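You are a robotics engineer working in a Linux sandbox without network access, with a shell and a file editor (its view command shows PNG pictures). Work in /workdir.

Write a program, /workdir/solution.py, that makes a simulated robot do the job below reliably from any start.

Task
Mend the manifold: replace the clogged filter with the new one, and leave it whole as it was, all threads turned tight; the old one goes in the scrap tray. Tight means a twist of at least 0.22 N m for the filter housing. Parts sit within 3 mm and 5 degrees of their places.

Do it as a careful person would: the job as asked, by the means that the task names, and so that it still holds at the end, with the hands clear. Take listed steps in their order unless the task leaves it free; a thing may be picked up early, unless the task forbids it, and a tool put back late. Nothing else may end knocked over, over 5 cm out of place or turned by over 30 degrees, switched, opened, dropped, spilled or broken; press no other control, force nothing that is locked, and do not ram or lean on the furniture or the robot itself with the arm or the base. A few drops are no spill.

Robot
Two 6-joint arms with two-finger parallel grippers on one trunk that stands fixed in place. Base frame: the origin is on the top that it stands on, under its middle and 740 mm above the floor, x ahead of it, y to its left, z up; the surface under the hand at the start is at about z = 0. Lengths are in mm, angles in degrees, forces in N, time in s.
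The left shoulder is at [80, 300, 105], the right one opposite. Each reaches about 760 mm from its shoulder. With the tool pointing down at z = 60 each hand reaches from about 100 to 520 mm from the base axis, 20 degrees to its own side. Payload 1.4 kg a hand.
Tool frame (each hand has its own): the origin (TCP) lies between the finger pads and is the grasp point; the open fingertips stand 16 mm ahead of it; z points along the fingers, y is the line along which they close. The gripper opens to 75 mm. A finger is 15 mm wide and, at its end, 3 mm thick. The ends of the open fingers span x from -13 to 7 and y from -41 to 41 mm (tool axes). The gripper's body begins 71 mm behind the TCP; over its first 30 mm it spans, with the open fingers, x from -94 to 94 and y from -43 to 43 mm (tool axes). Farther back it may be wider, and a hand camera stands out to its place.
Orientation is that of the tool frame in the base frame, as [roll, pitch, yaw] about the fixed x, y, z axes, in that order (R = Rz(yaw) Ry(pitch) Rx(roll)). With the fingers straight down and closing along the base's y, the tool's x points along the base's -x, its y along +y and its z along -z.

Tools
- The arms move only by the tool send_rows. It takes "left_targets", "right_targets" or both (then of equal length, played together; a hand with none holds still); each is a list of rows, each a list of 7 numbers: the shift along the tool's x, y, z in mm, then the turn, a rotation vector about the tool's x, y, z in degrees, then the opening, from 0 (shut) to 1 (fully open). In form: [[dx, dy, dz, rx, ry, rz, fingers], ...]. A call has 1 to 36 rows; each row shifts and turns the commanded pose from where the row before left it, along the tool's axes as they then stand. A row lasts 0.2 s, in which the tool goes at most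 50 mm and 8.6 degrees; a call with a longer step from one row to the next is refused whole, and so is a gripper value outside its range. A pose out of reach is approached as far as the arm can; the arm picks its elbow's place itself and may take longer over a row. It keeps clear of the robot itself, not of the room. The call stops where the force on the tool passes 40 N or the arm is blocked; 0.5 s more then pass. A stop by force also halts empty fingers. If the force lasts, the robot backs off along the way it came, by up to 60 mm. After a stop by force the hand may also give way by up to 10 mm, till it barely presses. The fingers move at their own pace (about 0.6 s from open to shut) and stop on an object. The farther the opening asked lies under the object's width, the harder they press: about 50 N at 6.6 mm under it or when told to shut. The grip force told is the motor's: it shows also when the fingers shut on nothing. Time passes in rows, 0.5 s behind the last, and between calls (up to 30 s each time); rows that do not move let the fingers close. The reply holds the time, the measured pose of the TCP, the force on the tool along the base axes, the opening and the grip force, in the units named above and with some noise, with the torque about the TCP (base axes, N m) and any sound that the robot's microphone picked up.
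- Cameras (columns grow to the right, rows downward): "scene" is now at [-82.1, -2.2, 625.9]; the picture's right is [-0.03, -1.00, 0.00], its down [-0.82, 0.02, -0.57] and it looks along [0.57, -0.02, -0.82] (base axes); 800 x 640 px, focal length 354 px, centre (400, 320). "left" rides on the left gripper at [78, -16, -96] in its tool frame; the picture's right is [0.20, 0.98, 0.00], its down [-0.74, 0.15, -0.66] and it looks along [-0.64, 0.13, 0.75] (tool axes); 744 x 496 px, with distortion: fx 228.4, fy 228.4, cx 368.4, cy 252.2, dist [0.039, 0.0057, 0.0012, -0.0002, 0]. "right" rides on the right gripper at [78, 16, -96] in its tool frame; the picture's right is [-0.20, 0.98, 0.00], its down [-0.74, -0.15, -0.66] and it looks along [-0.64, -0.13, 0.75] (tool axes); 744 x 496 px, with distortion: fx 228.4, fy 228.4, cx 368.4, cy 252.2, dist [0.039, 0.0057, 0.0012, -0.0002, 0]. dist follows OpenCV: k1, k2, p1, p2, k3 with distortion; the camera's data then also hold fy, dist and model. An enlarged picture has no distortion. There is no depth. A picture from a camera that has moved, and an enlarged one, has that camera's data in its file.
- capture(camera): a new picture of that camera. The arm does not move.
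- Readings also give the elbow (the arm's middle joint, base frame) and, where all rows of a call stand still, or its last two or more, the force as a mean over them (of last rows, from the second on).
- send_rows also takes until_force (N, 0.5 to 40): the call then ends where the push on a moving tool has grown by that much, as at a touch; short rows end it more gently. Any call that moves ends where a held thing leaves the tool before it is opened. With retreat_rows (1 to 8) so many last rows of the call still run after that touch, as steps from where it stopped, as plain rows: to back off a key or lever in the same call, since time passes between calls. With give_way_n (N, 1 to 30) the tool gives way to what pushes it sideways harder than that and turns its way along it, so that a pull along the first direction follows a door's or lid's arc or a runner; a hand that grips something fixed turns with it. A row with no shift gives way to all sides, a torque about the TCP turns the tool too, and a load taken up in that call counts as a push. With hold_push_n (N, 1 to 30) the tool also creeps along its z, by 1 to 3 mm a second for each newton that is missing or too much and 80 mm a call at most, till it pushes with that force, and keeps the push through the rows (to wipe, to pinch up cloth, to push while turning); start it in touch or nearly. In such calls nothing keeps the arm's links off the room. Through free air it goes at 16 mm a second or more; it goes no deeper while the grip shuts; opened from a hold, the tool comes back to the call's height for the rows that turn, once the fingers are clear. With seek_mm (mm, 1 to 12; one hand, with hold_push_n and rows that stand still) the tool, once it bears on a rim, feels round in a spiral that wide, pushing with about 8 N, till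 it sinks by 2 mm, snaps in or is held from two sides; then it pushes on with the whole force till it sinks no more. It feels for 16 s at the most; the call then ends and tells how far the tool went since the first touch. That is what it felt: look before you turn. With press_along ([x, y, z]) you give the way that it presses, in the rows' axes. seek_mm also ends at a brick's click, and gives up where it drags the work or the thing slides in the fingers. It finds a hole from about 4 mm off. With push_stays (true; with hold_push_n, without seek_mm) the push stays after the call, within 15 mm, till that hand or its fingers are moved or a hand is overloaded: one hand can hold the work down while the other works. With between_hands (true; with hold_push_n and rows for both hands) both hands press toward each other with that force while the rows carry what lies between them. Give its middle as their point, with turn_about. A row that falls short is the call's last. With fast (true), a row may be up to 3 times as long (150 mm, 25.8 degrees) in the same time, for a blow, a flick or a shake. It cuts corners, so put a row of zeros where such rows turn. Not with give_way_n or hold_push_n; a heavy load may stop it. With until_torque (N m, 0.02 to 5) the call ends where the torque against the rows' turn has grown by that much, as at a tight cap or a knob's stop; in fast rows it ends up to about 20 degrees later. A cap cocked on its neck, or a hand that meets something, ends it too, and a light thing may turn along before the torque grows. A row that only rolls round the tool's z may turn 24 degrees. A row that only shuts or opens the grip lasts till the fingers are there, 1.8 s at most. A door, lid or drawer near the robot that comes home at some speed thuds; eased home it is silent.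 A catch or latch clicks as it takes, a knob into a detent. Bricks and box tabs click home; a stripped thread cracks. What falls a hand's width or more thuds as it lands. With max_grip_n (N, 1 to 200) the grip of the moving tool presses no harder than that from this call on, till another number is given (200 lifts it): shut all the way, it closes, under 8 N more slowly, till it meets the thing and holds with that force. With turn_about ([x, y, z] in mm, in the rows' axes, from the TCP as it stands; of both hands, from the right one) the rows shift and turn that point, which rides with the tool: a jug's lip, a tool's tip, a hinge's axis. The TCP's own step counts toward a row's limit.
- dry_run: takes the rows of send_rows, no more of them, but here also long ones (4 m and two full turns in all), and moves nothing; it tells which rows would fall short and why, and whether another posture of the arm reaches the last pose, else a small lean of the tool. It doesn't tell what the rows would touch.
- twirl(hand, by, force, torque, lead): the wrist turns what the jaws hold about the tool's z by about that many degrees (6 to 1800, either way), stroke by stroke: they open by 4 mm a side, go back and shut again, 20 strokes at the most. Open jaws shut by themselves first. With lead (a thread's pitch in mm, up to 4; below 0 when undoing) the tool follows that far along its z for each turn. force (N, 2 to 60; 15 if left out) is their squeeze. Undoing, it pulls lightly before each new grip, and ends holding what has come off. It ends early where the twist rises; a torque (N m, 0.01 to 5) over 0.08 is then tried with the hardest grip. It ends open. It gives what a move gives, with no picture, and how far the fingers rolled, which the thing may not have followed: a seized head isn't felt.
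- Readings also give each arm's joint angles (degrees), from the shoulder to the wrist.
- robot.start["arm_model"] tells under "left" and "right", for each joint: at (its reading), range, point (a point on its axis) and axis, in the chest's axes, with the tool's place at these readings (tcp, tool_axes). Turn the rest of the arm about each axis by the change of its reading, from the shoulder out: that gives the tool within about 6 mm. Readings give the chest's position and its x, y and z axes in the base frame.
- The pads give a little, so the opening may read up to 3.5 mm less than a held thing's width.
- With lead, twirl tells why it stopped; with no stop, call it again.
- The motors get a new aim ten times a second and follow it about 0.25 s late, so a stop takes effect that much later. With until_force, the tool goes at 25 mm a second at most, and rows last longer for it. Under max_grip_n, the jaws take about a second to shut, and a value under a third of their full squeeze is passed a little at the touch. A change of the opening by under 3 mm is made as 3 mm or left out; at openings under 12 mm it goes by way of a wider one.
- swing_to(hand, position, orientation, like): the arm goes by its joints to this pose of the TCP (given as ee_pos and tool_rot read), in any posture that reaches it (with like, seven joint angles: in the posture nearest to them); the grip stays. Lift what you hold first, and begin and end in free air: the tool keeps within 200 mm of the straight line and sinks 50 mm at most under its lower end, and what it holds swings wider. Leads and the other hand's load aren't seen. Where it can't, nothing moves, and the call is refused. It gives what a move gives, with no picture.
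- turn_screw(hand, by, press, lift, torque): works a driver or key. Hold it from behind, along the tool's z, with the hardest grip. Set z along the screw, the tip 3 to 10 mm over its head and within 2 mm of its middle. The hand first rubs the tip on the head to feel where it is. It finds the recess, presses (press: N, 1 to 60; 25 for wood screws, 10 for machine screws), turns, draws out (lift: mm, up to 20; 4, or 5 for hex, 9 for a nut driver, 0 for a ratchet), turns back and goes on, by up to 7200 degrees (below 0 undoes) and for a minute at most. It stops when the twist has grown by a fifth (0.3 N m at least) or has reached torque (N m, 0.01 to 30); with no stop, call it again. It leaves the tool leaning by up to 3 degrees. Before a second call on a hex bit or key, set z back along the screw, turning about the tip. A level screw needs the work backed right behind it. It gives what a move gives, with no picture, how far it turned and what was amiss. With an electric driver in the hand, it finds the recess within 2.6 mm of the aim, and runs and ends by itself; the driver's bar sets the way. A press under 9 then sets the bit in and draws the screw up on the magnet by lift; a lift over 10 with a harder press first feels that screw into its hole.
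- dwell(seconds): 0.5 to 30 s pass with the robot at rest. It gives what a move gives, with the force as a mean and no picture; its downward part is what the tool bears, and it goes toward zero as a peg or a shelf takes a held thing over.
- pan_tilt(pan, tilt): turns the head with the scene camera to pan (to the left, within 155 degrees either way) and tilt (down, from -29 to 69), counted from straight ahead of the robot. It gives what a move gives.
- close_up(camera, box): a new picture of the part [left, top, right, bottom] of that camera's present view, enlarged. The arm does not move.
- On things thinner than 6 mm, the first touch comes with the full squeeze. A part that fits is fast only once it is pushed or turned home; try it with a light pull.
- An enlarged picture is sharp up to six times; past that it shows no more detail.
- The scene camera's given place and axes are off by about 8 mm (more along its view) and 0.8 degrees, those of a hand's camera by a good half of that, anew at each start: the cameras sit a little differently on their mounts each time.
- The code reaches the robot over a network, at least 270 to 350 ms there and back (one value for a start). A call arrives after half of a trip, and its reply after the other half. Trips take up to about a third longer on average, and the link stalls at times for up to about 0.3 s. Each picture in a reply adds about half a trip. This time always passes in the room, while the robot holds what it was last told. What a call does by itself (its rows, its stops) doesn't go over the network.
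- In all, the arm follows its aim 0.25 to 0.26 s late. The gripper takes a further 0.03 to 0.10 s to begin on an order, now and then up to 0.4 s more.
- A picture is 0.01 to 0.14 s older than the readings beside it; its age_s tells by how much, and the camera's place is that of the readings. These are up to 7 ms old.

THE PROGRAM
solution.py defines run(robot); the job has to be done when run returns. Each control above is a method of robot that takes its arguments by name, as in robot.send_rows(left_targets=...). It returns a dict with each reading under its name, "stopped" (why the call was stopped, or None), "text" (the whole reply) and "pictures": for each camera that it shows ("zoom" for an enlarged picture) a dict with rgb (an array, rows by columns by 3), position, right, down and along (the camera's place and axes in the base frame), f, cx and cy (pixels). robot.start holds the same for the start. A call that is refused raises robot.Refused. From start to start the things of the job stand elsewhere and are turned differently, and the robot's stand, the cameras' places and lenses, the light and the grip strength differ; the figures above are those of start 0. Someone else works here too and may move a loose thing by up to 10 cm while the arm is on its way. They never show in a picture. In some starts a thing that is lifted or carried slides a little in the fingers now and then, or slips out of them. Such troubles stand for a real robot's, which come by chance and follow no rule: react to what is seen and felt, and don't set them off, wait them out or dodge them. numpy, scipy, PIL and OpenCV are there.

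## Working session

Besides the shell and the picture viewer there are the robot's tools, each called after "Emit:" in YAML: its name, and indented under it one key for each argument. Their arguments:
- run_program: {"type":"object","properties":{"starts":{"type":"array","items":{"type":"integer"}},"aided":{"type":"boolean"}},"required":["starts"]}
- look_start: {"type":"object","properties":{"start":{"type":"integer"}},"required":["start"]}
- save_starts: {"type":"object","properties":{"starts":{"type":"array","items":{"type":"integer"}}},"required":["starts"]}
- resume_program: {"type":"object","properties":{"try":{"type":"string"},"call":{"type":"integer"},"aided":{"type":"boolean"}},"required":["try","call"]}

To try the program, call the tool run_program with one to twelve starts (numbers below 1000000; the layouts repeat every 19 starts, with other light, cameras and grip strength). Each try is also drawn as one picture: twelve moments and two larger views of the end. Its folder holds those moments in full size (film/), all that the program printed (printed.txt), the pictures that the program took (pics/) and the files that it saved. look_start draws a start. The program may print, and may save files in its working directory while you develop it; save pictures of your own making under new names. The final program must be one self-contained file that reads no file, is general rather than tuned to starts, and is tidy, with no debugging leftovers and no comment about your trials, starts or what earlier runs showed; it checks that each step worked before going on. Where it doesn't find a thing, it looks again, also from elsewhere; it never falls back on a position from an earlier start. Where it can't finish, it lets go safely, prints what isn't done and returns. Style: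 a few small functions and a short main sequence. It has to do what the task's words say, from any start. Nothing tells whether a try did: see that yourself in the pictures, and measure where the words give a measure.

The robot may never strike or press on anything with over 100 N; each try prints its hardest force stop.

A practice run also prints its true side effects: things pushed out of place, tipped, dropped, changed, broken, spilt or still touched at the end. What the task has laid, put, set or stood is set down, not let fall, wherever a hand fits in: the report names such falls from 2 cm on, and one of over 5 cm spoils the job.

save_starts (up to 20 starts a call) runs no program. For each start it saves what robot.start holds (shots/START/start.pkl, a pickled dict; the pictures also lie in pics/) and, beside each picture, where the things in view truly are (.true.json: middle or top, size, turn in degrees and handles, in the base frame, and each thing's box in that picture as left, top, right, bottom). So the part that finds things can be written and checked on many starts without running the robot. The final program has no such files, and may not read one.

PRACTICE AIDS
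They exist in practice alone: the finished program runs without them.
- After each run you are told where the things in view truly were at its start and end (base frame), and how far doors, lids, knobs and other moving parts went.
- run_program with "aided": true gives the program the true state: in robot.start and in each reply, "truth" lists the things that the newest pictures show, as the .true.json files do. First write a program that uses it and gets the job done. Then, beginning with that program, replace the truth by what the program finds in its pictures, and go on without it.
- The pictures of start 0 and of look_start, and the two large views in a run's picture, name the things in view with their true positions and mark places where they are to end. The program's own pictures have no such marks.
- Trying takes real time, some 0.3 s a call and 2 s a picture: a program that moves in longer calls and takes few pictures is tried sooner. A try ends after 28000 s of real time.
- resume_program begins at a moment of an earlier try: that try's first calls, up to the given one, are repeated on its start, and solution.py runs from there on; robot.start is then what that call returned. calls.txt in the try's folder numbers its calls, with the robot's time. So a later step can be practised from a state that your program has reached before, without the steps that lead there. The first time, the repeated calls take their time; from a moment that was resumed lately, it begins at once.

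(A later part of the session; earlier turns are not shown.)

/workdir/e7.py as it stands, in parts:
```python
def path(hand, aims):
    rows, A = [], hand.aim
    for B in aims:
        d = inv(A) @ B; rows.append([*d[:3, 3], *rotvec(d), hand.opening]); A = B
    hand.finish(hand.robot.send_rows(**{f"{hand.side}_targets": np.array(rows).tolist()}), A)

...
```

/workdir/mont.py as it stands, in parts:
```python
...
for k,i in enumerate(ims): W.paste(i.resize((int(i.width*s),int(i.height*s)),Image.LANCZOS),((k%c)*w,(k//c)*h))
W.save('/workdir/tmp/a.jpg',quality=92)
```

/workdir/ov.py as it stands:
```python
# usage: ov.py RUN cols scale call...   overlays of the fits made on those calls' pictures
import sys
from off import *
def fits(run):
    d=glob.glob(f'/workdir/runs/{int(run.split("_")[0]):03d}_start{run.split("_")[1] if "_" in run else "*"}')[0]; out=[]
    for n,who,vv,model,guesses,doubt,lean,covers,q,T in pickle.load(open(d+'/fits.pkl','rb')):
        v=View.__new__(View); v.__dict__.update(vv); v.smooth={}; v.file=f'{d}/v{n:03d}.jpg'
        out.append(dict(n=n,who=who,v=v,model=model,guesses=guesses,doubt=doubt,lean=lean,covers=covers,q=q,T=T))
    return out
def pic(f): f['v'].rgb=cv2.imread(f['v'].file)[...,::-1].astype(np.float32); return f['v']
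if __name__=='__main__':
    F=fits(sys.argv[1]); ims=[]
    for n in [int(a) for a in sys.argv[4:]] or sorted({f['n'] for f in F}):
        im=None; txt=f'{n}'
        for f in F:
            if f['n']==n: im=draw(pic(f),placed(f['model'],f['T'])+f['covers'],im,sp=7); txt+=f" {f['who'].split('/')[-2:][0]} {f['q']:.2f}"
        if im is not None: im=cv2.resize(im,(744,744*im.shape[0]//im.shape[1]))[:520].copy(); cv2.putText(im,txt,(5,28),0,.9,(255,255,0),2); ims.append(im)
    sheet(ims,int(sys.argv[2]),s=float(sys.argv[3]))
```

```bash
cd /workdir && sed -n 881,1280p solution.py
```

```text
        room = CELL * distance_transform_edt(bare) - part.width / 2
        score = np.minimum(room, 45) + 3 * np.minimum(room - 25, 0)
        for measure, best, slack, weight in ((TABLE[..., 0], 255, 85, 2), (TABLE[..., 1], 0, 440, 0.3),
                                             (norm(TABLE - hand.base, axis=-1), 380, 50, 0.15),
                                             (norm(TABLE - hand.other_arm[0], axis=-1), 770, 500, 0.5),
                                             (norm(TABLE - self.manifold.pose[:3, 3], axis=-1), 0, 0, 0.01)):
            score -= weight * np.maximum(np.abs(measure - best) - slack, 0)
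        for _ in range(5):
            spot = TABLE.reshape(-1, 3)[score.argmax()]
            score -= 60 * (norm(TABLE - spot, axis=-1) < 70)
            yield spot


# ---------------------------------------------------------------- planning grips

STROKE = 94  # degrees by which the housing is turned with one grip


def ease(bench, hand, poses, width, solids):
    """Above 0 if the tool can take these poses, clear of the table and of solids; the larger the better."""
    points, T = np.concatenate([apply(T, hull(width)) for T in poses]), poses[0]
    room = min(30, 3 * points[4:, 2].min(), 2 * bench.headroom(apply(T, GRIPPER)) - 24, clearance(points, solids))
    margins = (hand.margin(nudged(P, hand.offset)) for P in poses)
    if room < 3 or points[:4, 2].min() < -5 or (joints := next(margins)) < 4:
        return 0
    joints, away = min(30, joints, *margins), T[:3, 3] - hand.base
    odd = 0.06 * norm(rotvec(T @ inv(tool(heading(away), 30)))) + 0.04 * max(norm(away[:2]) - 400, 0)
    odd += 0.1 * max(points[:, 0].max() - max(T[0, 3] + 60, 340), 0)
    snags = sum(norm((P - T)[:2, 3]) < 60 and norm(rotvec(P @ inv(T))) < 25 for P in hand.snags)
    return (joints > 4 and snags < 3) * max(min(room, 3 * joints) + 0.05 * (room + joints) - odd, 0.1) / 4 ** snags


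def grip_pose(part, T, azimuth, tilt, roll=0):
    """The tool's pose round a part that rests at T, with the fingertips clear of what it rests on."""
    at = apply(T, (part.hold if T[2, 2] > 0.9 else min(part.hold, part.length - 6)) * UP)
    G = pose(at, roll * T[:3, 2]) @ tool(azimuth, tilt) @ pose((2, 0, -part.bite))
    return nudged(G, max(0, part.foot(T)[2] + 3.5 - apply(G, hull(part.width + 16))[:4, 2].min()) * UP)


def grips(bench, hand, part, above=0):
    """Tool poses that can take a part where it rests, or that are so far above these, each with its ease."""
    mounted, axis = part in bench.manifold.stack, part.pose[:3, 2]
    ways = product(range(0, 360, 10), [30 if part.upright() else 38], [0]) if abs(axis[2]) > 0.7 else product(
        (heading(axis), heading(-axis)), (38, 30, 15, 0, -15, -30), (0, -15, 15))
    solids = walls(bench.solids(bench.manifold) + placed(BODY, bench.manifold.pose) if mounted else
                   bench.solids(part, bench.in_tray(part) and bench.tray))
    for azimuth, tilt, roll in ways:
        G = nudged(grip_pose(part, part.pose, azimuth, tilt, roll), above * UP)
        poses = [G, nudged(G, (part.stops[0] - part.seat + 15 if mounted else 60) * UP)]
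        if mounted and part is bench.housing:
            poses += [nudged(G, 30 * UP, k * STROKE / 2 * UP) for k in (-1, 1)]
        yield ease(bench, hand, poses, part.width + 26, solids) / (3 if roll else 1), hand, G


def stances(bench, hand, part, grip, spots, leans, rise, solids):
    """Poses at one of spots, leaning by one of leans, that a hand can give a part with this grip, each with its ease.

    For a part that is laid down it counts most that its top points to the arm, so that it can be stood up next.
    """
    solids = walls(solids)
    for (rank, spot), lean, azimuth in product(enumerate(spots), leans, range(0, 360, 8)):
        T = part.rest_at(spot, attitude(azimuth, lean))
        G = T @ inv(grip)
        score = 0.7 ** rank * ease(bench, hand, [G, nudged(G, rise * UP)], part.width + 16, solids)
        if abs(lean) == 90 and score > 2:
            G, inward = grip_pose(part, T, heading(-T[:3, 2]), 34), (hand.base - spot) / norm(hand.base - spot)
            next_grip = ease(bench, hand, [G, nudged(G, 60 * UP)], part.width + 26, solids)
            score += 30 * (1 + T[:3, 2] @ inward) + 6 * next_grip
        yield score, T


def best_grip(bench, part, above=0):
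    score, hand, G = max((way for hand in bench.hands for way in grips(bench, hand, part, above)), key=first)
    if not score:
        raise Stuck(f"the {part.name} is out of reach")
    return hand, G


def plan(bench, part, goal):
    """A hand, its pose on the part and the part's end pose, for a goal that gives each hand's stances; or None."""
    holding = [(1, hand, None) for hand in bench.hands if hand.held is part]
    if part in bench.manifold.stack:
        part.pose = bench.manifold.seat(part)
    ways = holding or sorted((way for hand in bench.hands for way in grips(bench, hand, part)), key=first, reverse=True)
    tried, plans = [], []
    for score, hand, G in ways:
        grip = hand.grip if G is None else squared(inv(G) @ part.pose)
        if score > 0 and not any(hand is other and norm((grip - like)[:3, :3]) < 0.1 for other, like in tried):
            tried.append((hand, grip))
            ends = stances(bench, hand, part, grip, *goal(hand))
            plans += [(score * there, hand, G, T) for there, T in ends if there > 0]
    return max(plans, key=first)[1:] if plans else None


# ---------------------------------------------------------------- taking and leaving parts


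def check_rest(hand, part):
    """A loose part's pose from close by, if it rests the way that the head saw it."""
    guess = nudged(part.pose, hand.offset)
    T = hand.see(part, [guess] + [part.rest_at(part.foot(guess), rest) for rest in part.rests()], 35)
    if T[:3, 2] @ guess[:3, 2] < 0.9:
        part.pose = part.rest_at(part.foot(part.pose), T)
        raise Mishap(f"the {part.name} rests otherwise than it seemed")
    return nudged(guess, apply(T - guess, middle(part.model)))


def close_in(bench, hand, part, G):
    """Brings the open fingers round a part by sight, to the pose G that was planned for it. Gives the pose reached."""
    mounted = part in bench.manifold.stack
    thing = bench.manifold if mounted else part
    relative, T = inv(thing.pose) @ G, nudged(thing.pose, hand.offset)
    over = max(corners(placed(part.model, part.pose))[:, 2].max() + 48 - G[2, 3], 26)
    bench.go_over(hand, hand.highest(T @ relative, over))
    hand.open(part.width + 30)
    if thing is bench.stopper:
        T = check_rest(hand, part)
    for rise, doubt in ((over - 26, 35), (0, 12), (0, 6)):
        T = hand.see(thing, [T], doubt)
        hand.reach(nudged(T @ relative, rise * UP), within=1.2 + doubt // 10)
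    if mounted:
        hand.offset = apply(T, 130 * UP) - apply(thing.pose, 130 * UP)
    hand.grip = squared(inv(hand.pose) @ T @ inv(thing.pose) @ part.pose)
    return T @ relative


def drag(bench, part):
    """Draws a part that no grip fits into the open, with the fingertips astride its top."""
    hand, G = best_grip(bench, part, above=part.width + 3)
    solids, centre = walls(bench.solids(part)), apply(part.pose, middle(part.model))
    shift = max((50 * attitude(azimuth, 90)[:3, 2] for azimuth in range(0, 360, 15)),
                key=lambda shift: clearance(centre + shift / 2, solids) + clearance(centre + shift, solids))
    close_in(bench, hand, part, G)
    hand.open(0.6 * part.width)
    if hand.lower(30):
        hand.move(nudged(hand.aim, -7 * UP), nudged(hand.aim, shift - 7 * UP), pace=4)
    hand.rise(50)


def filter_came_along(hand):
    """Whether the stem of the held stopper is still hidden."""
    stem, head = placed(PLUG[:2], hand.pose @ hand.grip)
    return fit(hand.view(stem[0], 15), [stem], [np.eye(4)], 2, covers=cover([head]))[0] < SURE / 2


def take(bench, hand, part, G):
    """Grips a part and lifts it straight up, till it is clear of the manifold if it sat on it."""
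    hand.snags.append(G)
    G, mounted = close_in(bench, hand, part, G), part in bench.manifold.stack
    height = part.stops[0] - part.seat if mounted else 35
    if mounted and part is bench.housing:
        unscrew(hand, part, G)
    else:
        hand.shut_on(part)
    hand.snags.pop()
    bench.manifold.lose(part)
    part.askew = False
    for share in (0.5, 1) if height > 40 else (1,):
        hand.reach(nudged(G, share * height * UP), within=5, pace=12)
    hand.see_held()
    if mounted and part is bench.stopper and filter_came_along(hand):
        hand.lower(2 * height)
        hand.open(part.width + 30)
        raise Mishap("the filter came up with the stopper")


def set_down(bench, hand, T, into=None):
    """Sets the held part down at the pose T, on the table by touch or into a thing by sight, and lets go."""
    part, seen = hand.held, pose(hand.offset)
    bench.go_over(hand, hand.highest(seen @ T @ inv(hand.grip), 80 if into else 50))
    if into:
        seen = hand.see(into, [seen @ into.pose], 35) @ inv(into.pose)
    with suppress(Mishap):
        hand.see_held()
    hand.reach(nudged(seen @ T @ inv(hand.grip), (10 if into else 26) * UP), within=3)
    if not hand.lower(10 if into else 60) and not into:
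        raise Mishap(f"nothing bore the {part.name} where it was to be set down")
    part.pose = inv(seen) @ hand.pose @ hand.grip
    hand.open(part.width + 24)
    hand.rise(45)


def sight(bench, hand, M, doubt):
    """The manifold's pose and the held part's pose on it, from one picture."""
    points = np.r_[apply(M, corners(POST + BODY[1:2])), apply(hand.pose @ hand.grip, corners(hand.held.model))]
    view = hand.view(points, doubt + 5)
    hand.see_held(view, placed(cover(bench.manifold.model), M) if doubt < 10 else ())
    M = hand.see(bench.manifold, [M], doubt, view)
    return M, inv(M) @ hand.pose @ hand.grip


def line_up(bench, hand, M, P):
    """Brings the held part by sight to the pose P on the manifold's axis. Gives the manifold's pose as seen."""
    for _ in range(6):
        M, now = sight(bench, hand, M, 5)
        if norm(now[:2, 3]) < 1.2 and abs(now[2, 3] - P[2, 3]) < 3 and norm(now[:2, 2]) < 0.03:
            break
        hand.reach(M @ P @ inv(hand.grip), within=1)
    return M


def seated(part, P, slack=3.):
    """Whether the pose P on the manifold is within slack mm of a part's seat, for all that a picture can tell."""
    return norm(P[:2, 3]) < 7 and -10 < P[2, 3] - part.seat < slack and P[2, 2] > np.cos(np.radians(2 * slack))


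def insert(bench, hand, M, spin):
    """Lowers the held part onto its seat. Gives the manifold's pose as seen."""
    part = hand.held
    for _ in range(4):
        for height, below in zip(part.stops, (*part.stops[1:], part.seat - 15)):
            M = line_up(bench, hand, M, pose(height * UP) @ spin)
            if hand.lower(height - below - 3):
                break
        M, now = sight(bench, hand, M, 5)
        above = nudged(hand.aim, (part.stops[0] - now[2, 3]) * UP)
        if seated(part, now, 4) or bench.caught(hand):
            return M
        hand.move(above)
    raise Mishap(f"the {part.name} does not go onto its seat")


def check_seat(bench, hand, part, M):
    """Looks whether a part that was let go sits as it should, and counts it to the manifold."""
    manifold, P = bench.manifold, M @ pose(part.seat * UP)
    manifold.lose(part)
    part.askew = True
    view = hand.view(np.r_[apply(M, corners(BODY[1:2])), apply(P, corners(part.model))], 15)
    P = hand.see(part, [P], 6, view, placed(cover(manifold.model), M))
    M = hand.see(manifold, [M], 6, view, placed(cover(part.model), P))
    if not seated(part, inv(M) @ P):
        raise Mishap(f"the {part.name} sits askew")
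    part.askew = False
    manifold.carry(manifold.stack + [part])


# ---------------------------------------------------------------- the thread


def regrip(hand, housing, G, way):
    """Grips the housing for a stroke, to undo it (way 1) or do it up (-1). G is the grip, less the housing's height."""
    start = nudged(G, housing.seat * UP, -way * STROKE / 2 * UP)
    hand.open()
    hand.move(start)
    hand.reach(start, within=5)
    hand.shut_on(housing)
    if norm((hand.pose - start)[:2, 3]) > 8:
        raise Mishap("the manifold has shifted")
    housing.screw(housing.slack + way * PITCH * STROKE / 360)


def unscrew(hand, housing, G):
    """Undoes the housing stroke by stroke, and tries to lift it once the thread should be nearly out."""
    G = nudged(G, -housing.seat * UP)
    while housing.slack < 2 * THREAD:
        limit = 0.3 if housing.slack > PITCH / 3 else 1.5
        regrip(hand, housing, G, 1)
        turned_freely = hand.move(nudged(hand.aim, turn=STROKE * UP), until_torque=limit)
        if (housing.slack > THREAD or not turned_freely) and hand.comes_free():
            return housing.screw(THREAD)
    raise Stuck("the housing does not come off")


def screw_on(hand, housing, G):
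    """Does the housing up in whole strokes till it is snug, then in small steps till it is tight."""
    G, snug = nudged(G, -housing.seat * UP), False
    while housing.slack > -THREAD / 2:
        regrip(hand, housing, G, -1)
        end = nudged(hand.aim, turn=-STROKE * UP)
        if not snug and hand.move(end, until_torque=0.22) and hand.twist < 0.25:
            continue
        while rotvec(hand.aim @ inv(end))[2] > 1:
            hand.move(nudged(hand.aim, turn=-2 * UP))
            if hand.twist > 0.55:
                hand.move(nudged(hand.aim, turn=3 * UP))
                return housing.screw(0, tight=True)
        snug = hand.twist > 0.2
    raise Stuck("the housing does not get tight")


# ---------------------------------------------------------------- the job


def fetch(bench, part, goal):
    """Takes a part so that it can go to a goal: gives the hand and the part's pose there, or None if no grip fits."""
    found = plan(bench, part, goal)
    if found:
        hand, G, T = found
        if not hand.held:
            take(bench, hand, part, G)
        return hand, T


def set_aside(bench, part):
    """Puts a part on a free place of the table, as nearly upright as a grip allows."""
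    for lean in part.leans:
        found = fetch(bench, part, lambda hand: (bench.free_spots(part, hand), {lean, -lean}, 50, bench.solids(part)))
        if found:
            return set_down(bench, *found)
    if part not in bench.loose():
        raise Stuck(f"there is no way to set the {part.name} aside")
    drag(bench, part)


def scrap(bench, part):
    """Lays a part into the tray, or first puts it where a fitting grip is to be had."""
    floor = bench.tray.pose[:3, 3] + 4 * UP
    for lean in (60, 45, 30):
        found = fetch(bench, part, lambda hand: ([floor], (lean, -lean), 70, bench.solids(part, bench.tray)))
        if found:
            return set_down(bench, *found, into=bench.tray)
    set_aside(bench, part)


def put_on(bench, part):
    """Puts a part on its seat, or first stands it up where a fitting grip is to be had."""
    manifold, rise = bench.manifold, part.stops[0] - part.seat
    solids = bench.solids(part, manifold) + placed(BODY, manifold.pose)
    found = part.upright() and fetch(bench, part, lambda hand: ([manifold.seat(part)[:3, 3]], (0,), rise + 15, solids))
    if not found:
        return set_aside(bench, part)
    hand, T = found
    bench.go_over(hand, hand.highest(nudged(T @ inv(hand.grip), hand.offset + rise * UP), 25))
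    M, _ = sight(bench, hand, nudged(manifold.pose, hand.offset), 35)
    M = insert(bench, hand, M, pose(turn=rotvec(inv(manifold.pose) @ T)))
    hand.open(part.width + 30)
    check_seat(bench, hand, part, M)


def tighten(bench, housing):
    housing.pose = bench.manifold.seat(housing)
    hand, planned = best_grip(bench, housing)
    G = close_in(bench, hand, housing, planned)
    screw_on(hand, housing, G)
    hand.open()
    check_seat(bench, hand, housing, G @ inv(planned) @ bench.manifold.pose)


def next_step(bench):
    """What is to be done next and with which part, or None."""
    stack, whole = bench.manifold.stack, [bench.new, bench.stopper, bench.housing]
    for hand in bench.hands:
        if hand.held:
            return scrap if hand.held is bench.old else set_aside, hand.held
    if stack and (bench.old in stack[:-1] or stack[-1].askew):
        return set_aside, stack[-1]
    if not bench.scrapped:
        return scrap, bench.old
    if stack != whole:
        return put_on, whole[len(stack)]
    return None if bench.housing.tight else (tighten, bench.housing)


def mend(bench):
    """Looks and takes the next step, till nothing is left to do."""
    for _ in range(25):
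        part = bench.unsure
        try:
            bench.survey()
            todo = next_step(bench)
            if not todo:
                return
            step, part = todo
            step(bench, part)
        except (Mishap, bench.robot.Refused) as why:
            print(f"Looking again: {why}.")
            bench.unsure = part
    raise Stuck("too much went wrong")


def give_up(bench, why):
    """Sets down what the hands hold, takes them away, and tells what is left to do."""
    trouble, stack = (Stuck, Mishap, bench.robot.Refused), bench.manifold.stack
    for hand in bench.hands:
        with suppress(*trouble):
            if hand.held and hand.held not in stack:
                set_aside(bench, hand.held)
        with suppress(*trouble):
            if hand.held and hand.lower(300):
                hand.open()
    with suppress(*trouble):
        bench.clear_hands()
    left = ["scrapping the old filter"] * (not bench.scrapped)
    left += [f"putting on the {part.name}" for part in (bench.new, bench.stopper, bench.housing)
             if part not in stack or bench.old in stack]
    print(f"Stopped, as {why}. Not done: {', '.join(left + ['tightening the housing'])}.")


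def run(robot):
    bench = Bench(robot)
    try:
        bench.get_ready()
        mend(bench)
        print("The manifold is mended.")
    except (Stuck, Mishap, robot.Refused) as why:
        give_up(bench, why)
```

Emit:
run_program:
  starts: [200,201,202,203,204,205,206,207,208,209,210,211]
  aided: false

```text
start 200: the program ran to its end; ended at 926 s after 499 calls; force stops 0; side effects: none; picture: runs/039_start200/film.png
truly, at the start (base frame, mm): sprayer manifold middle [315.0, 23.0, 61.0], turned -130.0 degrees; new filter middle [341.0, -256.0, 44.0], turned 39.0 degrees; filter housing middle [315.0, 23.0, 104.0], turned -130.0 degrees; scrap tray inside top [349.0, 258.0, 4.0], turned -66.0 degrees; scrap tray middle [349.0, 258.0, 15.0], turned -66.0 degrees; sprayer parts board middle [338.0, -318.0, 12.0], turned -113.0 degrees; sprayer leaflet middle [568.0, 50.0, 133.0], turned -88.0 degrees
truly, at the end (base frame, mm): sprayer manifold middle [315.0, 23.0, 61.0], turned -130.0 degrees; filter housing middle [315.0, 23.0, 104.0], turned -152.0 degrees; clogged filter middle [346.0, 276.0, 17.0], turned 166.0 degrees; scrap tray inside top [349.0, 258.0, 4.0], turned -66.0 degrees; sprayer parts board middle [338.0, -318.0, 12.0], turned -113.0 degrees; scrap tray middle [349.0, 258.0, 15.0], turned -66.0 degrees
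The manifold is mended.

start 201: the program ran to its end; ended at 925 s after 533 calls; force stops 0; side effects: none; picture: runs/039_start201/film.png
truly, at the start (base frame, mm): sprayer manifold middle [243.0, -4.0, 61.0], turned -100.0 degrees; new filter middle [312.0, -314.0, 44.0], turned -137.0 degrees; filter housing middle [243.0, -4.0, 104.0], turned -100.0 degrees; scrap tray inside top [326.0, 204.0, 4.0], turned -120.0 degrees; scrap tray middle [326.0, 204.0, 15.0], turned -120.0 degrees; sprayer parts board middle [276.0, -322.0, 12.0], turned -75.0 degrees; sprayer leaflet middle [556.0, -79.0, 133.0], turned -88.0 degrees
truly, at the end (base frame, mm): sprayer manifold middle [243.0, -4.0, 61.0], turned -100.0 degrees; filter housing middle [243.0, -4.0, 104.0], turned -123.0 degrees; clogged filter middle [328.0, 222.0, 17.0], turned 156.0 degrees; scrap tray inside top [326.0, 204.0, 4.0], turned -120.0 degrees; sprayer parts board middle [276.0, -322.0, 12.0], turned -75.0 degrees; scrap tray middle [326.0, 204.0, 15.0], turned -120.0 degrees
truly, parts that move: laser level switch turns from -10 (shut) to 10 (open) degrees: -10 at the start, -10 to -10 on the way, -10 at the end
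The manifold is mended.

start 202: the program ran to its end; ended at 953 s after 581 calls; force stops 0; side effects: none; picture: runs/039_start202/film.png
truly, at the start (base frame, mm): sprayer manifold middle [244.0, -9.0, 61.0], turned -71.0 degrees; new filter middle [435.0, -217.0, 35.0], turned -96.0 degrees; filter housing middle [244.0, -9.0, 104.0], turned -71.0 degrees; scrap tray inside top [342.0, 261.0, 4.0], turned -97.0 degrees; scrap tray middle [342.0, 261.0, 15.0], turned -97.0 degrees; sprayer parts board middle [287.0, -312.0, 12.0], turned -97.0 degrees; sprayer leaflet middle [584.0, -74.0, 133.0], turned -91.0 degrees
truly, at the end (base frame, mm): sprayer manifold middle [244.0, -9.0, 61.0], turned -71.0 degrees; filter housing middle [244.0, -9.0, 104.0], turned -17.0 degrees; clogged filter middle [346.0, 250.0, 17.0], turned -6.0 degrees; scrap tray inside top [342.0, 261.0, 4.0], turned -97.0 degrees; sprayer parts board middle [287.0, -312.0, 12.0], turned -97.0 degrees; scrap tray middle [342.0, 261.0, 15.0], turned -97.0 degrees; laser level switch middle [370.0, -870.0, 147.0], turned to -10.0 degrees (shut -10.0, open 10.0)
truly, parts that move: laser level switch turns from -10 (shut) to 10 (open) degrees: -10 at the start, -10 to -10 on the way, -10 at the end
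The manifold is mended.

start 203: the program ran to its end; ended at 868 s after 498 calls; force stops 0; side effects: none; picture: runs/039_start203/film.png
truly, at the start (base frame, mm): sprayer manifold middle [327.0, -41.0, 61.0], turned -66.0 degrees; new filter middle [362.0, -258.0, 44.0], turned -49.0 degrees; filter housing middle [327.0, -41.0, 104.0], turned -66.0 degrees; scrap tray inside top [340.0, 256.0, 4.0], turned -79.0 degrees; scrap tray middle [340.0, 256.0, 15.0], turned -79.0 degrees; sprayer parts board middle [325.0, -274.0, 12.0], turned -101.0 degrees; sprayer leaflet middle [590.0, 45.0, 133.0], turned -88.0 degrees
truly, at the end (base frame, mm): sprayer manifold middle [327.0, -41.0, 61.0], turned -66.0 degrees; filter housing middle [327.0, -41.0, 104.0], turned -37.0 degrees; clogged filter middle [341.0, 244.0, 17.0], turned 0.0 degrees; scrap tray inside top [340.0, 256.0, 4.0], turned -79.0 degrees; sprayer parts board middle [325.0, -274.0, 12.0], turned -101.0 degrees; scrap tray middle [340.0, 256.0, 15.0], turned -79.0 degrees; laser level switch middle [370.0, -870.0, 147.0], turned to -10.0 degrees (shut -10.0, open 10.0)
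truly, parts that move: laser level switch turns from -10 (shut) to 10 (open) degrees: -10 at the start, -10 to -10 on the way, -10 at the end
The manifold is mended.

start 204: the program ran to its end; ended at 954 s after 501 calls; force stops 0; side effects: none; picture: runs/039_start204/film.png
truly, at the start (base frame, mm): sprayer manifold middle [249.0, 37.0, 61.0], turned -116.0 degrees; new filter middle [324.0, -245.0, 44.0], turned -170.0 degrees; filter housing middle [249.0, 37.0, 104.0], turned -116.0 degrees; scrap tray inside top [233.0, 244.0, 4.0], turned -89.0 degrees; scrap tray middle [233.0, 244.0, 15.0], turned -89.0 degrees; sprayer parts board middle [249.0, -192.0, 12.0], turned -101.0 degrees; sprayer leaflet middle [501.0, -16.0, 133.0], turned -89.0 degrees
truly, at the end (base frame, mm): sprayer manifold middle [249.0, 37.0, 61.0], turned -116.0 degrees; filter housing middle [249.0, 37.0, 104.0], turned -138.0 degrees; clogged filter middle [229.0, 243.0, 17.0], turned -11.0 degrees; scrap tray inside top [233.0, 244.0, 4.0], turned -89.0 degrees; scrap tray middle [233.0, 244.0, 15.0], turned -89.0 degrees; sprayer parts board middle [249.0, -192.0, 12.0], turned -101.0 degrees; laser level switch middle [320.0, -820.0, 147.0], turned to -10.0 degrees (shut -10.0, open 10.0); laser level middle [320.0, -820.0, 95.0], turned 90.0 degrees
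truly, parts that move: laser level switch turns from -10 (shut) to 10 (open) degrees: -10 at the start, -10 to -10 on the way, -10 at the end; pendulum lock turns from -10 (shut) to 10 (open) degrees: -10 at the start, -10 to -10 on the way, -10 at the end
The manifold is mended.

start 205: the program ran to its end; ended at 799 s after 485 calls; force stops 0; side effects: none; picture: runs/039_start205/film.png
truly, at the start (base frame, mm): sprayer manifold middle [194.0, -83.0, 61.0], turned -90.0 degrees; new filter middle [312.0, -328.0, 44.0], turned 16.0 degrees; filter housing middle [194.0, -83.0, 104.0], turned -90.0 degrees; scrap tray inside top [335.0, 209.0, 4.0], turned -100.0 degrees; scrap tray middle [335.0, 209.0, 15.0], turned -100.0 degrees; sprayer parts board middle [255.0, -315.0, 12.0], turned -104.0 degrees; sprayer leaflet middle [551.0, -98.0, 133.0], turned -91.0 degrees
truly, at the end (base frame, mm): sprayer manifold middle [194.0, -83.0, 61.0], turned -90.0 degrees; filter housing middle [194.0, -83.0, 104.0], turned -129.0 degrees; clogged filter middle [340.0, 219.0, 17.0], turned 159.0 degrees; scrap tray inside top [335.0, 209.0, 4.0], turned -100.0 degrees; sprayer parts board middle [255.0, -315.0, 12.0], turned -104.0 degrees; scrap tray middle [335.0, 209.0, 15.0], turned -100.0 degrees
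The manifold is mended.

start 206: the program ran to its end; ended at 1163 s after 596 calls; force stops 0; side effects: none; picture: runs/039_start206/film.png
truly, at the start (base frame, mm): sprayer manifold middle [273.0, 22.0, 61.0], turned -73.0 degrees; new filter middle [372.0, -220.0, 13.0], turned -82.0 degrees; filter housing middle [273.0, 22.0, 104.0], turned -73.0 degrees; scrap tray inside top [244.0, 232.0, 4.0], turned -110.0 degrees; sprayer parts board middle [241.0, -273.0, 12.0], turned -84.0 degrees; scrap tray middle [244.0, 232.0, 15.0], turned -110.0 degrees; sprayer leaflet middle [523.0, 125.0, 133.0], turned -83.0 degrees
truly, at the end (base frame, mm): sprayer manifold middle [274.0, 22.0, 61.0], turned -73.0 degrees; filter housing middle [274.0, 22.0, 104.0], turned -108.0 degrees; clogged filter middle [250.0, 238.0, 17.0], turned 152.0 degrees; scrap tray inside top [244.0, 232.0, 4.0], turned -110.0 degrees; sprayer parts board middle [237.0, -274.0, 12.0], turned -83.0 degrees; scrap tray middle [244.0, 232.0, 15.0], turned -110.0 degrees; laser level switch middle [320.0, -820.0, 147.0], turned to -10.0 degrees (shut -10.0, open 10.0); laser level middle [320.0, -820.0, 95.0], turned 90.0 degrees; sprayer leaflet middle [523.0, 125.0, 133.0], turned -83.0 degrees
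truly, parts that move: laser level switch turns from -10 (shut) to 10 (open) degrees: -10 at the start, -10 to -10 on the way, -10 at the end; pendulum lock turns from -10 (shut) to 10 (open) degrees: -10 at the start, -10 to -10 on the way, -10 at the end
Looking again: the new filter slipped out of the fingers.
The manifold is mended.

start 207: the program ran to its end; ended at 832 s after 486 calls; force stops 0; side effects: none; picture: runs/039_start207/film.png
truly, at the start (base frame, mm): sprayer manifold middle [277.0, -17.0, 61.0], turned -101.0 degrees; new filter middle [346.0, -197.0, 44.0], turned 78.0 degrees; filter housing middle [277.0, -17.0, 104.0], turned -101.0 degrees; scrap tray inside top [221.0, 211.0, 4.0], turned -114.0 degrees; sprayer parts board middle [250.0, -243.0, 12.0], turned -88.0 degrees; sprayer leaflet middle [505.0, 123.0, 133.0], turned -83.0 degrees; scrap tray middle [221.0, 211.0, 15.0], turned -114.0 degrees
truly, at the end (base frame, mm): sprayer manifold middle [277.0, -17.0, 61.0], turned -101.0 degrees; filter housing middle [277.0, -17.0, 104.0], turned -93.0 degrees; clogged filter middle [218.0, 200.0, 17.0], turned -18.0 degrees; scrap tray inside top [221.0, 211.0, 4.0], turned -114.0 degrees; sprayer parts board middle [250.0, -243.0, 12.0], turned -88.0 degrees; scrap tray middle [221.0, 211.0, 15.0], turned -114.0 degrees; laser level switch middle [320.0, -820.0, 147.0], turned to -10.0 degrees (shut -10.0, open 10.0); laser level middle [320.0, -820.0, 95.0], turned 90.0 degrees; sprayer leaflet middle [505.0, 123.0, 133.0], turned -83.0 degrees
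truly, parts that move: pendulum lock turns from -10 (shut) to 10 (open) degrees: -10 at the start, -10 to -10 on the way, -10 at the end; laser level switch turns from -10 (shut) to 10 (open) degrees: -10 at the start, -10 to -10 on the way, -10 at the end
The manifold is mended.

start 208: the program ran to its end; ended at 837 s after 465 calls; force stops 0; side effects: none; picture: runs/039_start208/film.png
truly, at the start (base frame, mm): sprayer manifold middle [211.0, 31.0, 61.0], turned -76.0 degrees; new filter middle [250.0, -218.0, 44.0], turned -72.0 degrees; filter housing middle [211.0, 31.0, 104.0], turned -76.0 degrees; scrap tray inside top [263.0, 310.0, 4.0], turned -101.0 degrees; sprayer parts board middle [284.0, -277.0, 12.0], turned -101.0 degrees; scrap tray middle [263.0, 310.0, 15.0], turned -101.0 degrees; sprayer leaflet middle [522.0, 80.0, 133.0], turned -97.0 degrees
truly, at the end (base frame, mm): sprayer manifold middle [211.0, 31.0, 61.0], turned -75.0 degrees; filter housing middle [211.0, 31.0, 104.0], turned -93.0 degrees; clogged filter middle [261.0, 292.0, 17.0], turned 7.0 degrees; scrap tray inside top [263.0, 310.0, 4.0], turned -101.0 degrees; scrap tray middle [263.0, 310.0, 15.0], turned -101.0 degrees; sprayer parts board middle [284.0, -277.0, 12.0], turned -101.0 degrees; laser level switch middle [320.0, -820.0, 147.0], turned to -10.0 degrees (shut -10.0, open 10.0); laser level middle [320.0, -820.0, 95.0], turned 90.0 degrees
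truly, parts that move: laser level switch turns from -10 (shut) to 10 (open) degrees: -10 at the start, -10 to -10 on the way, -10 at the end
The manifold is mended.

start 209: the program ran to its end; ended at 880 s after 507 calls; force stops 0; side effects: none; picture: runs/039_start209/film.png
truly, at the start (base frame, mm): sprayer manifold middle [260.0, -93.0, 61.0], turned -114.0 degrees; new filter middle [286.0, -231.0, 44.0], turned -134.0 degrees; filter housing middle [260.0, -93.0, 104.0], turned -114.0 degrees; scrap tray inside top [282.0, 189.0, 4.0], turned -62.0 degrees; sprayer leaflet middle [503.0, -183.0, 133.0], turned -88.0 degrees; sprayer parts board middle [262.0, -326.0, 12.0], turned -80.0 degrees; scrap tray middle [282.0, 189.0, 15.0], turned -62.0 degrees
truly, at the end (base frame, mm): sprayer manifold middle [260.0, -93.0, 61.0], turned -114.0 degrees; filter housing middle [260.0, -93.0, 104.0], turned -61.0 degrees; clogged filter middle [275.0, 180.0, 17.0], turned 0.0 degrees; scrap tray inside top [285.0, 189.0, 4.0], turned -62.0 degrees; sprayer parts board middle [262.0, -326.0, 12.0], turned -80.0 degrees; scrap tray middle [285.0, 189.0, 15.0], turned -62.0 degrees; sprayer leaflet middle [503.0, -183.0, 133.0], turned -88.0 degrees
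The manifold is mended.

start 210: the program ran to its end; ended at 850 s after 494 calls; force stops 0; side effects: none; picture: runs/039_start210/film.png
truly, at the start (base frame, mm): sprayer manifold middle [285.0, 37.0, 61.0], turned -78.0 degrees; new filter middle [287.0, -186.0, 44.0], turned 151.0 degrees; filter housing middle [285.0, 37.0, 104.0], turned -78.0 degrees; scrap tray inside top [259.0, 319.0, 4.0], turned -61.0 degrees; sprayer parts board middle [273.0, -275.0, 12.0], turned -79.0 degrees; scrap tray middle [259.0, 319.0, 15.0], turned -61.0 degrees; sprayer leaflet middle [526.0, -34.0, 133.0], turned -89.0 degrees
truly, at the end (base frame, mm): sprayer manifold middle [285.0, 37.0, 61.0], turned -78.0 degrees; filter housing middle [285.0, 37.0, 104.0], turned -101.0 degrees; clogged filter middle [260.0, 337.0, 17.0], turned -179.0 degrees; scrap tray inside top [259.0, 319.0, 4.0], turned -61.0 degrees; scrap tray middle [259.0, 319.0, 15.0], turned -61.0 degrees; sprayer parts board middle [273.0, -275.0, 12.0], turned -79.0 degrees; laser level switch middle [320.0, -820.0, 147.0], turned to -10.0 degrees (shut -10.0, open 10.0); laser level middle [320.0, -820.0, 95.0], turned 90.0 degrees
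truly, parts that move: laser level switch turns from -10 (shut) to 10 (open) degrees: -10 at the start, -10 to -10 on the way, -10 at the end; pendulum lock turns from -10 (shut) to 10 (open) degrees: -10 at the start, -10 to -10 on the way, -10 at the end
The manifold is mended.

start 211: the program ran to its end; ended at 1063 s after 671 calls; force stops 0; side effects: none; picture: runs/039_start211/film.png
truly, at the start (base frame, mm): sprayer manifold middle [337.0, 93.0, 61.0], turned -149.0 degrees; new filter middle [290.0, -265.0, 44.0], turned -154.0 degrees; filter housing middle [337.0, 93.0, 104.0], turned -149.0 degrees; scrap tray inside top [310.0, 329.0, 4.0], turned -66.0 degrees; scrap tray middle [310.0, 329.0, 15.0], turned -66.0 degrees; sprayer parts board middle [272.0, -213.0, 12.0], turned -105.0 degrees; sprayer leaflet middle [573.0, 110.0, 133.0], turned -96.0 degrees
truly, at the end (base frame, mm): sprayer manifold middle [337.0, 91.0, 61.0], turned -148.0 degrees; filter housing middle [337.0, 91.0, 104.0], turned -120.0 degrees; clogged filter middle [328.0, 328.0, 17.0], turned 22.0 degrees; scrap tray inside top [310.0, 329.0, 4.0], turned -66.0 degrees; scrap tray middle [310.0, 329.0, 15.0], turned -66.0 degrees; sprayer parts board middle [272.0, -213.0, 12.0], turned -105.0 degrees; laser level switch middle [370.0, -770.0, 147.0], turned to -10.0 degrees (shut -10.0, open 10.0); laser level middle [370.0, -770.0, 95.0], turned 90.0 degrees
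truly, parts that move: laser level switch turns from -10 (shut) to 10 (open) degrees: -10 at the start, -10 to -10 on the way, -10 at the end
The manifold is mended.
```

```bash
cd /workdir && cp solution.py data/sol039_final.py && ls runs/039_start200 runs/039_start200/film && ls runs/039_start200/pics | wc -l && tail -22 runs/039_start200/calls.txt | cut -c1-260
```

```text
runs/039_start200:
calls.txt
film
film.png
pics
printed.txt
solution.py

runs/039_start200/film:
00_0s.png
01_52s.png
02_117s.png
03_150s.png
04_215s.png
05_276s.png
06_373s.png
07_449s.png
08_593s.png
09_714s.png
10_886s.png
11_926s.png
220
478 893.3 s send_rows
479 896.8 s send_rows
480 898.6 s send_rows
481 901.8 s send_rows
482 902.8 s send_rows
483 903.9 s send_rows
484 905.0 s send_rows
485 906.0 s send_rows
486 907.0 s send_rows
487 908.2 s send_rows
488 909.3 s send_rows
489 910.3 s send_rows
490 911.4 s send_rows
491 912.5 s send_rows
492 913.6 s send_rows
493 914.8 s send_rows
494 915.2 s close_up
495 917.7 s send_rows
496 922.4 s send_rows
497 922.7 s capture
498 923.3 s close_up
499 925.4 s close_up
```

View /workdir/runs/039_start200/film.png

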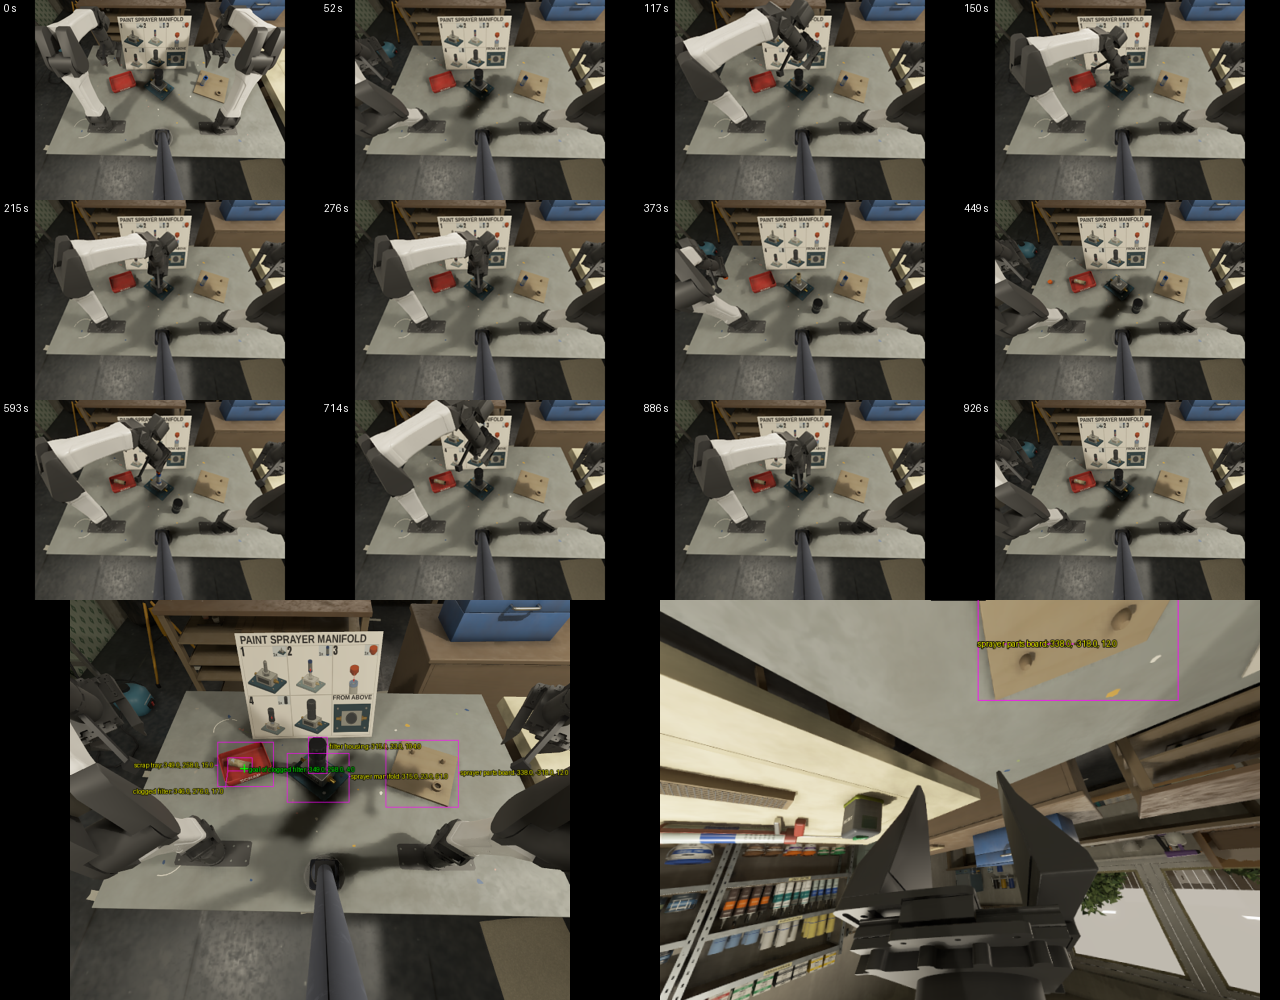

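```bash
cd /workdir && ls runs/039_start200/pics | head -8; grep -n capture runs/039_start200/calls.txt; cat ov2.py; cat dev.py | head -90
```

```text
000_left.json
000_left.png
000_right.json
000_right.png
000_scene.json
000_scene.png
001_zoom.json
001_zoom.png
7:7 10.2 s capture
13:13 90.2 s capture
128:128 334.9 s capture
169:169 392.3 s capture
203:203 449.2 s capture
263:263 533.5 s capture
318:318 611.4 s capture
401:401 718.6 s capture
497:497 922.7 s capture
# ov2.py cols scale RUN:call ...
from ov import *
ims=[]; C={}
for a in sys.argv[3:]:
    run,n=a.split(':'); n=int(n); F=C.setdefault(run,fits(run)); im=None; txt=a
    fs=[f for f in F if f['n']==n]
    for f in fs:
        im=draw(pic(f),placed(f['model'],f['T'])+f['covers'],im,sp=9); txt+=f" {f['q']:.2f}"
    im=cv2.resize(im,(744,744*im.shape[0]//im.shape[1]))[:595].copy(); cv2.putText(im,txt,(5,38),0,1.3,(255,255,0),3); ims.append(im)
sheet(ims,int(sys.argv[1]),s=float(sys.argv[2]))


# ================================================================ development wrapper (not in the final file)
import pickle as _pk, traceback as _tb, inspect as _in, time as _tm
np.set_printoptions(precision=1, suppress=True, linewidth=220)
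_F = open('log.txt', 'w'); _N = [0, 0.]; _TR = {}; _FITS = []; _RESUME = None; _LAST = ['']
def LOG(*a): print(f'[{_N[0]:3d} {_N[1]:5.1f}]', *a, file=_F, flush=True)
def _who():
    f, out = _in.currentframe(), []
    while f:
        n = f.f_code.co_name
        if f.f_code.co_filename == LOG.__code__.co_filename and not n.startswith(('_', '<')) and n not in ('run', 'mend', 'finish', 'follow', 'move', 'call', 'fit', 'fetch', 'rise'): out.append(n)
        f = f.f_back
    return '/'.join(out[::-1][-3:])
class _Robot:
    def __init__(s, r): s.r, s.start, s.Refused = r, _RESUME['start'] if _RESUME else r.start, r.Refused
    def __getattr__(s, name):
        def call(**kw):
            _N[0] += 1
            r = getattr(s.r, name)(**kw); _N[1] = r.get('time', _N[1])
            if 'truth' in r and r['pictures']:
                _TR.update({x['name']: x for x in r['truth']})
                t = ' '.join(f"{k.split()[0][:3]}{k.split()[-1][:3]}{[int(c) for c in x['centre']]}y{x['yaw']:.0f}t{x.get('tilt', 0)}" for k, x in _TR.items() if 'centre' in x and 'yaw' in x and 'laser' not in k).replace(', ', ',').split()
                if set(t) - set(_LAST): LOG('   T', *[x for x in t if x not in _LAST]); _LAST[:] = t
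            return r
        return call
_finish = Hand.finish
def _fin(s, r):
    s.read(r); known = ('left_', 'right_', 'time', 'chest', 'head', 'right joints', 'left joints'); aim = s.aim
    extra = [l for l in r['text'].split('\n') if l and not l.startswith(known)]
    LOG(_who(), s.side[0], s.pose[:3, 3], 'e', (s.pose - aim)[:3, 3], rotvec(s.pose @ inv(aim)), 'F', np.array(r[s.side + '_force']), 'M', str((np.array(r[s.side + '_moment']) * 100).astype(int)), 'w', s.width, r[s.side + '_finger_force'], extra or '')
    return _finish(s, r)
Hand.finish = _fin
_fit = fit; _D = [0]
def fit(view, model, guesses, doubt, lean=5., covers=()):
    _D[0] += 1
    try: q, T = _fit(view, model, guesses, doubt, lean, covers)
    finally: _D[0] -= 1
    if _D[0] == 0:
        c = middle(model); c = np.array([0, 0, 130.]) if len(model) > 9 else c
        name = {1: 'tray', 3: 'housing', 4: 'fing', 5: 'stopper' if model[0][1] == ORANGE else 'filter'}.get(len(model), 'mani')
        LOG('   fit', _who(), name, f'q={q:.2f} d={doubt}', apply(T, c), 'moved', apply(T, c) - apply(guesses[0], c), 'axis', T[:3, 2] * 57.3)
        if not _FITS or _FITS[-1][0] != _N[0]: cv2.imwrite(f'v{_N[0]:03d}.jpg', view.rgb.astype(np.uint8)[..., ::-1].copy(), [cv2.IMWRITE_JPEG_QUALITY, 96])
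        _FITS.append((_N[0], _who(), {k: v for k, v in vars(view).items() if k not in ('rgb', 'smooth')}, model, guesses, doubt, lean, list(covers), q, T))
    return q, T
_seated = seated
def seated(part, P, *a): ok = _seated(part, P, *a); LOG('   seated', part.name, ok, P[:3, 3] - part.seat * UP, P[:2, 2] * 57.3); return ok
_plan = plan
def plan(bench, part, goal):
    t = _tm.process_time(); r = _plan(bench, part, goal)
    d = lambda h, G: f'{G[:3, 3]} z{G[:3, 2] * 57.3} x{G[:3, 0] * 57.3} m{h.margin(G):.0f}'
    LOG('   plan', part.name, f'{_tm.process_time() - t:.1f}s', r and (r[0].side, r[1] is not None and d(r[0], r[1]), r[1] is not None and d(r[0], r[2] @ inv(squared(inv(r[1]) @ part.pose)))))
    return r
_THINGS = ('housing', 'stopper', 'old', 'new', 'manifold', 'tray')
_survey = Bench.survey
def _sv(b):
    nm = lambda x: next((k for k in _THINGS if getattr(b, k) is x), None)
    st = {k: v for k, v in b.robot.start.items() if k not in ('truth', 'pictures', 'text')}
    st['pictures'] = {c: {**p, 'rgb': np.zeros(p['rgb'].shape, np.uint8)} for c, p in b.robot.start['pictures'].items() if c != 'scene'}
    import zlib
    S = dict(start=st, n=_N[0], unsure=nm(b.unsure), scrapped=b.scrapped, stack=[nm(p) for p in b.manifold.stack], held=[nm(h.held) for h in b.hands],
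             things={k: {a: v for a, v in vars(getattr(b, k)).items() if a in ('pose', 'askew', 'slack', 'tight') or (a == 'seat' and k == 'housing')} for k in _THINGS},
             hands=[{a: getattr(h, a) for a in ('aim', 'pose', 'opening', 'grip', 'lens_shift', 'lens_quality', 'offset', 'width', 'snags', 'overreached')} for h in b.hands])
    open(f'state{_N[0]:03d}.z', 'wb').write(zlib.compress(_pk.dumps(S))); LOG('== survey', S['stack'], 'unsure', S['unsure'], 'held', S['held'])
    _survey(b)
Bench.survey = _sv
_ready = Bench.get_ready
def _rd(b):
    S = _RESUME
    if not S: return _ready(b)
    g = lambda k: k and getattr(b, k)
    for k, d in S['things'].items(): vars(g(k)).update(d)
    for h, d, k in zip(b.hands, S['hands'], S['held']): vars(h).update(d); h.held = g(k)
    b.manifold.carry([g(k) for k in S['stack']]); b.unsure, b.scrapped = g(S['unsure']), S['scrapped']; _N[0] = S['n']
Bench.get_ready = _rd
_print = print; _MIS = []; _MAXMIS = 5
def print(*a, **k):
    if 'file' not in k:
        LOG('!!', *a); _MIS.append(a)
        if len(_MIS) > _MAXMIS or _MIS.count(a) > 2: _print(*a, **k); raise RuntimeError('dev abort')
    _print(*a, **k)
_run = run
def run(robot):
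    try: _run(_Robot(robot))
    except Exception as e: LOG(_tb.format_exc()); print('EXC', repr(e), 'at call', _N)
    finally: _pk.dump(_FITS, open('fits.pkl', 'wb'))
```

```bash
cd /workdir && cat > chk.py <<'EOF'
# chk.py RUN : per start, the head's first close-up after each of the last surveys
import sys, glob, re, os, cv2, numpy as np
run=sys.argv[1]; rows=[]
for d in sorted(glob.glob(f'runs/{run}_start*')):
    names=sorted(os.path.basename(p) for p in glob.glob(d+'/pics/*.png'))
    idx=[i for i,n in enumerate(names) if 'scene' in n and i+1<len(names) and 'zoom' in names[i+1]]
    ims=[]
    for i in idx[-5:]:
        im=cv2.imread(f'{d}/pics/{names[i+1]}'); h,w=im.shape[:2]
        im=im[int(h*.05):int(h*.85),int(w*.25):int(w*.75)]
        im=np.clip(255*(im/255.)**0.7,0,255).astype(np.uint8)
        ims.append(cv2.resize(im,(150,192),interpolation=cv2.INTER_AREA))
    row=np.hstack(ims); cv2.putText(row,d.split('start')[1],(3,16),0,.6,(0,255,255),2); rows.append(row)
if len(rows)%2: rows.append(rows[0]*0)
cv2.imwrite('tmp/a.jpg',np.vstack([np.hstack([rows[i],np.full((192,12,3),255,np.uint8),rows[i+1]]) for i in range(0,len(rows),2)]),[1,92])
EOF
python3 chk.py 039; ls runs/039_start200/pics | grep png | tr '\n' ' '
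```

```text
000_left.png 000_right.png 000_scene.png 001_zoom.png 003_zoom.png 004_zoom.png 007_zoom.png 008_scene.png 009_zoom.png 010_zoom.png 012_zoom.png 014_zoom.png 018_scene.png 019_zoom.png 020_zoom.png 022_zoom.png 029_zoom.png 032_zoom.png 039_zoom.png 128_zoom.png 133_zoom.png 153_scene.png 154_zoom.png 155_zoom.png 156_zoom.png 157_zoom.png 161_zoom.png 165_zoom.png 167_zoom.png 174_zoom.png 175_zoom.png 180_zoom.png 196_scene.png 197_zoom.png 198_zoom.png 199_zoom.png 200_zoom.png 201_zoom.png 205_zoom.png 208_zoom.png 211_zoom.png 217_zoom.png 221_zoom.png 222_zoom.png 232_scene.png 233_zoom.png 234_zoom.png 235_zoom.png 236_zoom.png 237_zoom.png 238_zoom.png 239_zoom.png 243_zoom.png 245_zoom.png 248_zoom.png 255_zoom.png 259_zoom.png 260_zoom.png 265_zoom.png 268_zoom.png 289_zoom.png 291_zoom.png 295_scene.png 296_zoom.png 297_zoom.png 298_zoom.png 299_zoom.png 303_zoom.png 304_zoom.png 306_zoom.png 308_zoom.png 317_zoom.png 321_zoom.png 322_zoom.png 325_zoom.png 328_zoom.png 332_zoom.png 334_zoom.png 336_zoom.png 339_zoom.png 347_zoom.png 349_zoom.png 352_scene.png 353_zoom.png 354_zoom.png 355_zoom.png 359_zoom.png 361_zoom.png 364_zoom.png 371_zoom.png 376_zoom.png 377_zoom.png 383_zoom.png 386_zoom.png 392_zoom.png 416_zoom.png 419_zoom.png 422_zoom.png 432_zoom.png 434_zoom.png 438_scene.png 439_zoom.png 440_zoom.png 444_zoom.png 446_zoom.png 449_zoom.png 535_zoom.png 538_scene.png 539_zoom.png 540_zoom.png 
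```

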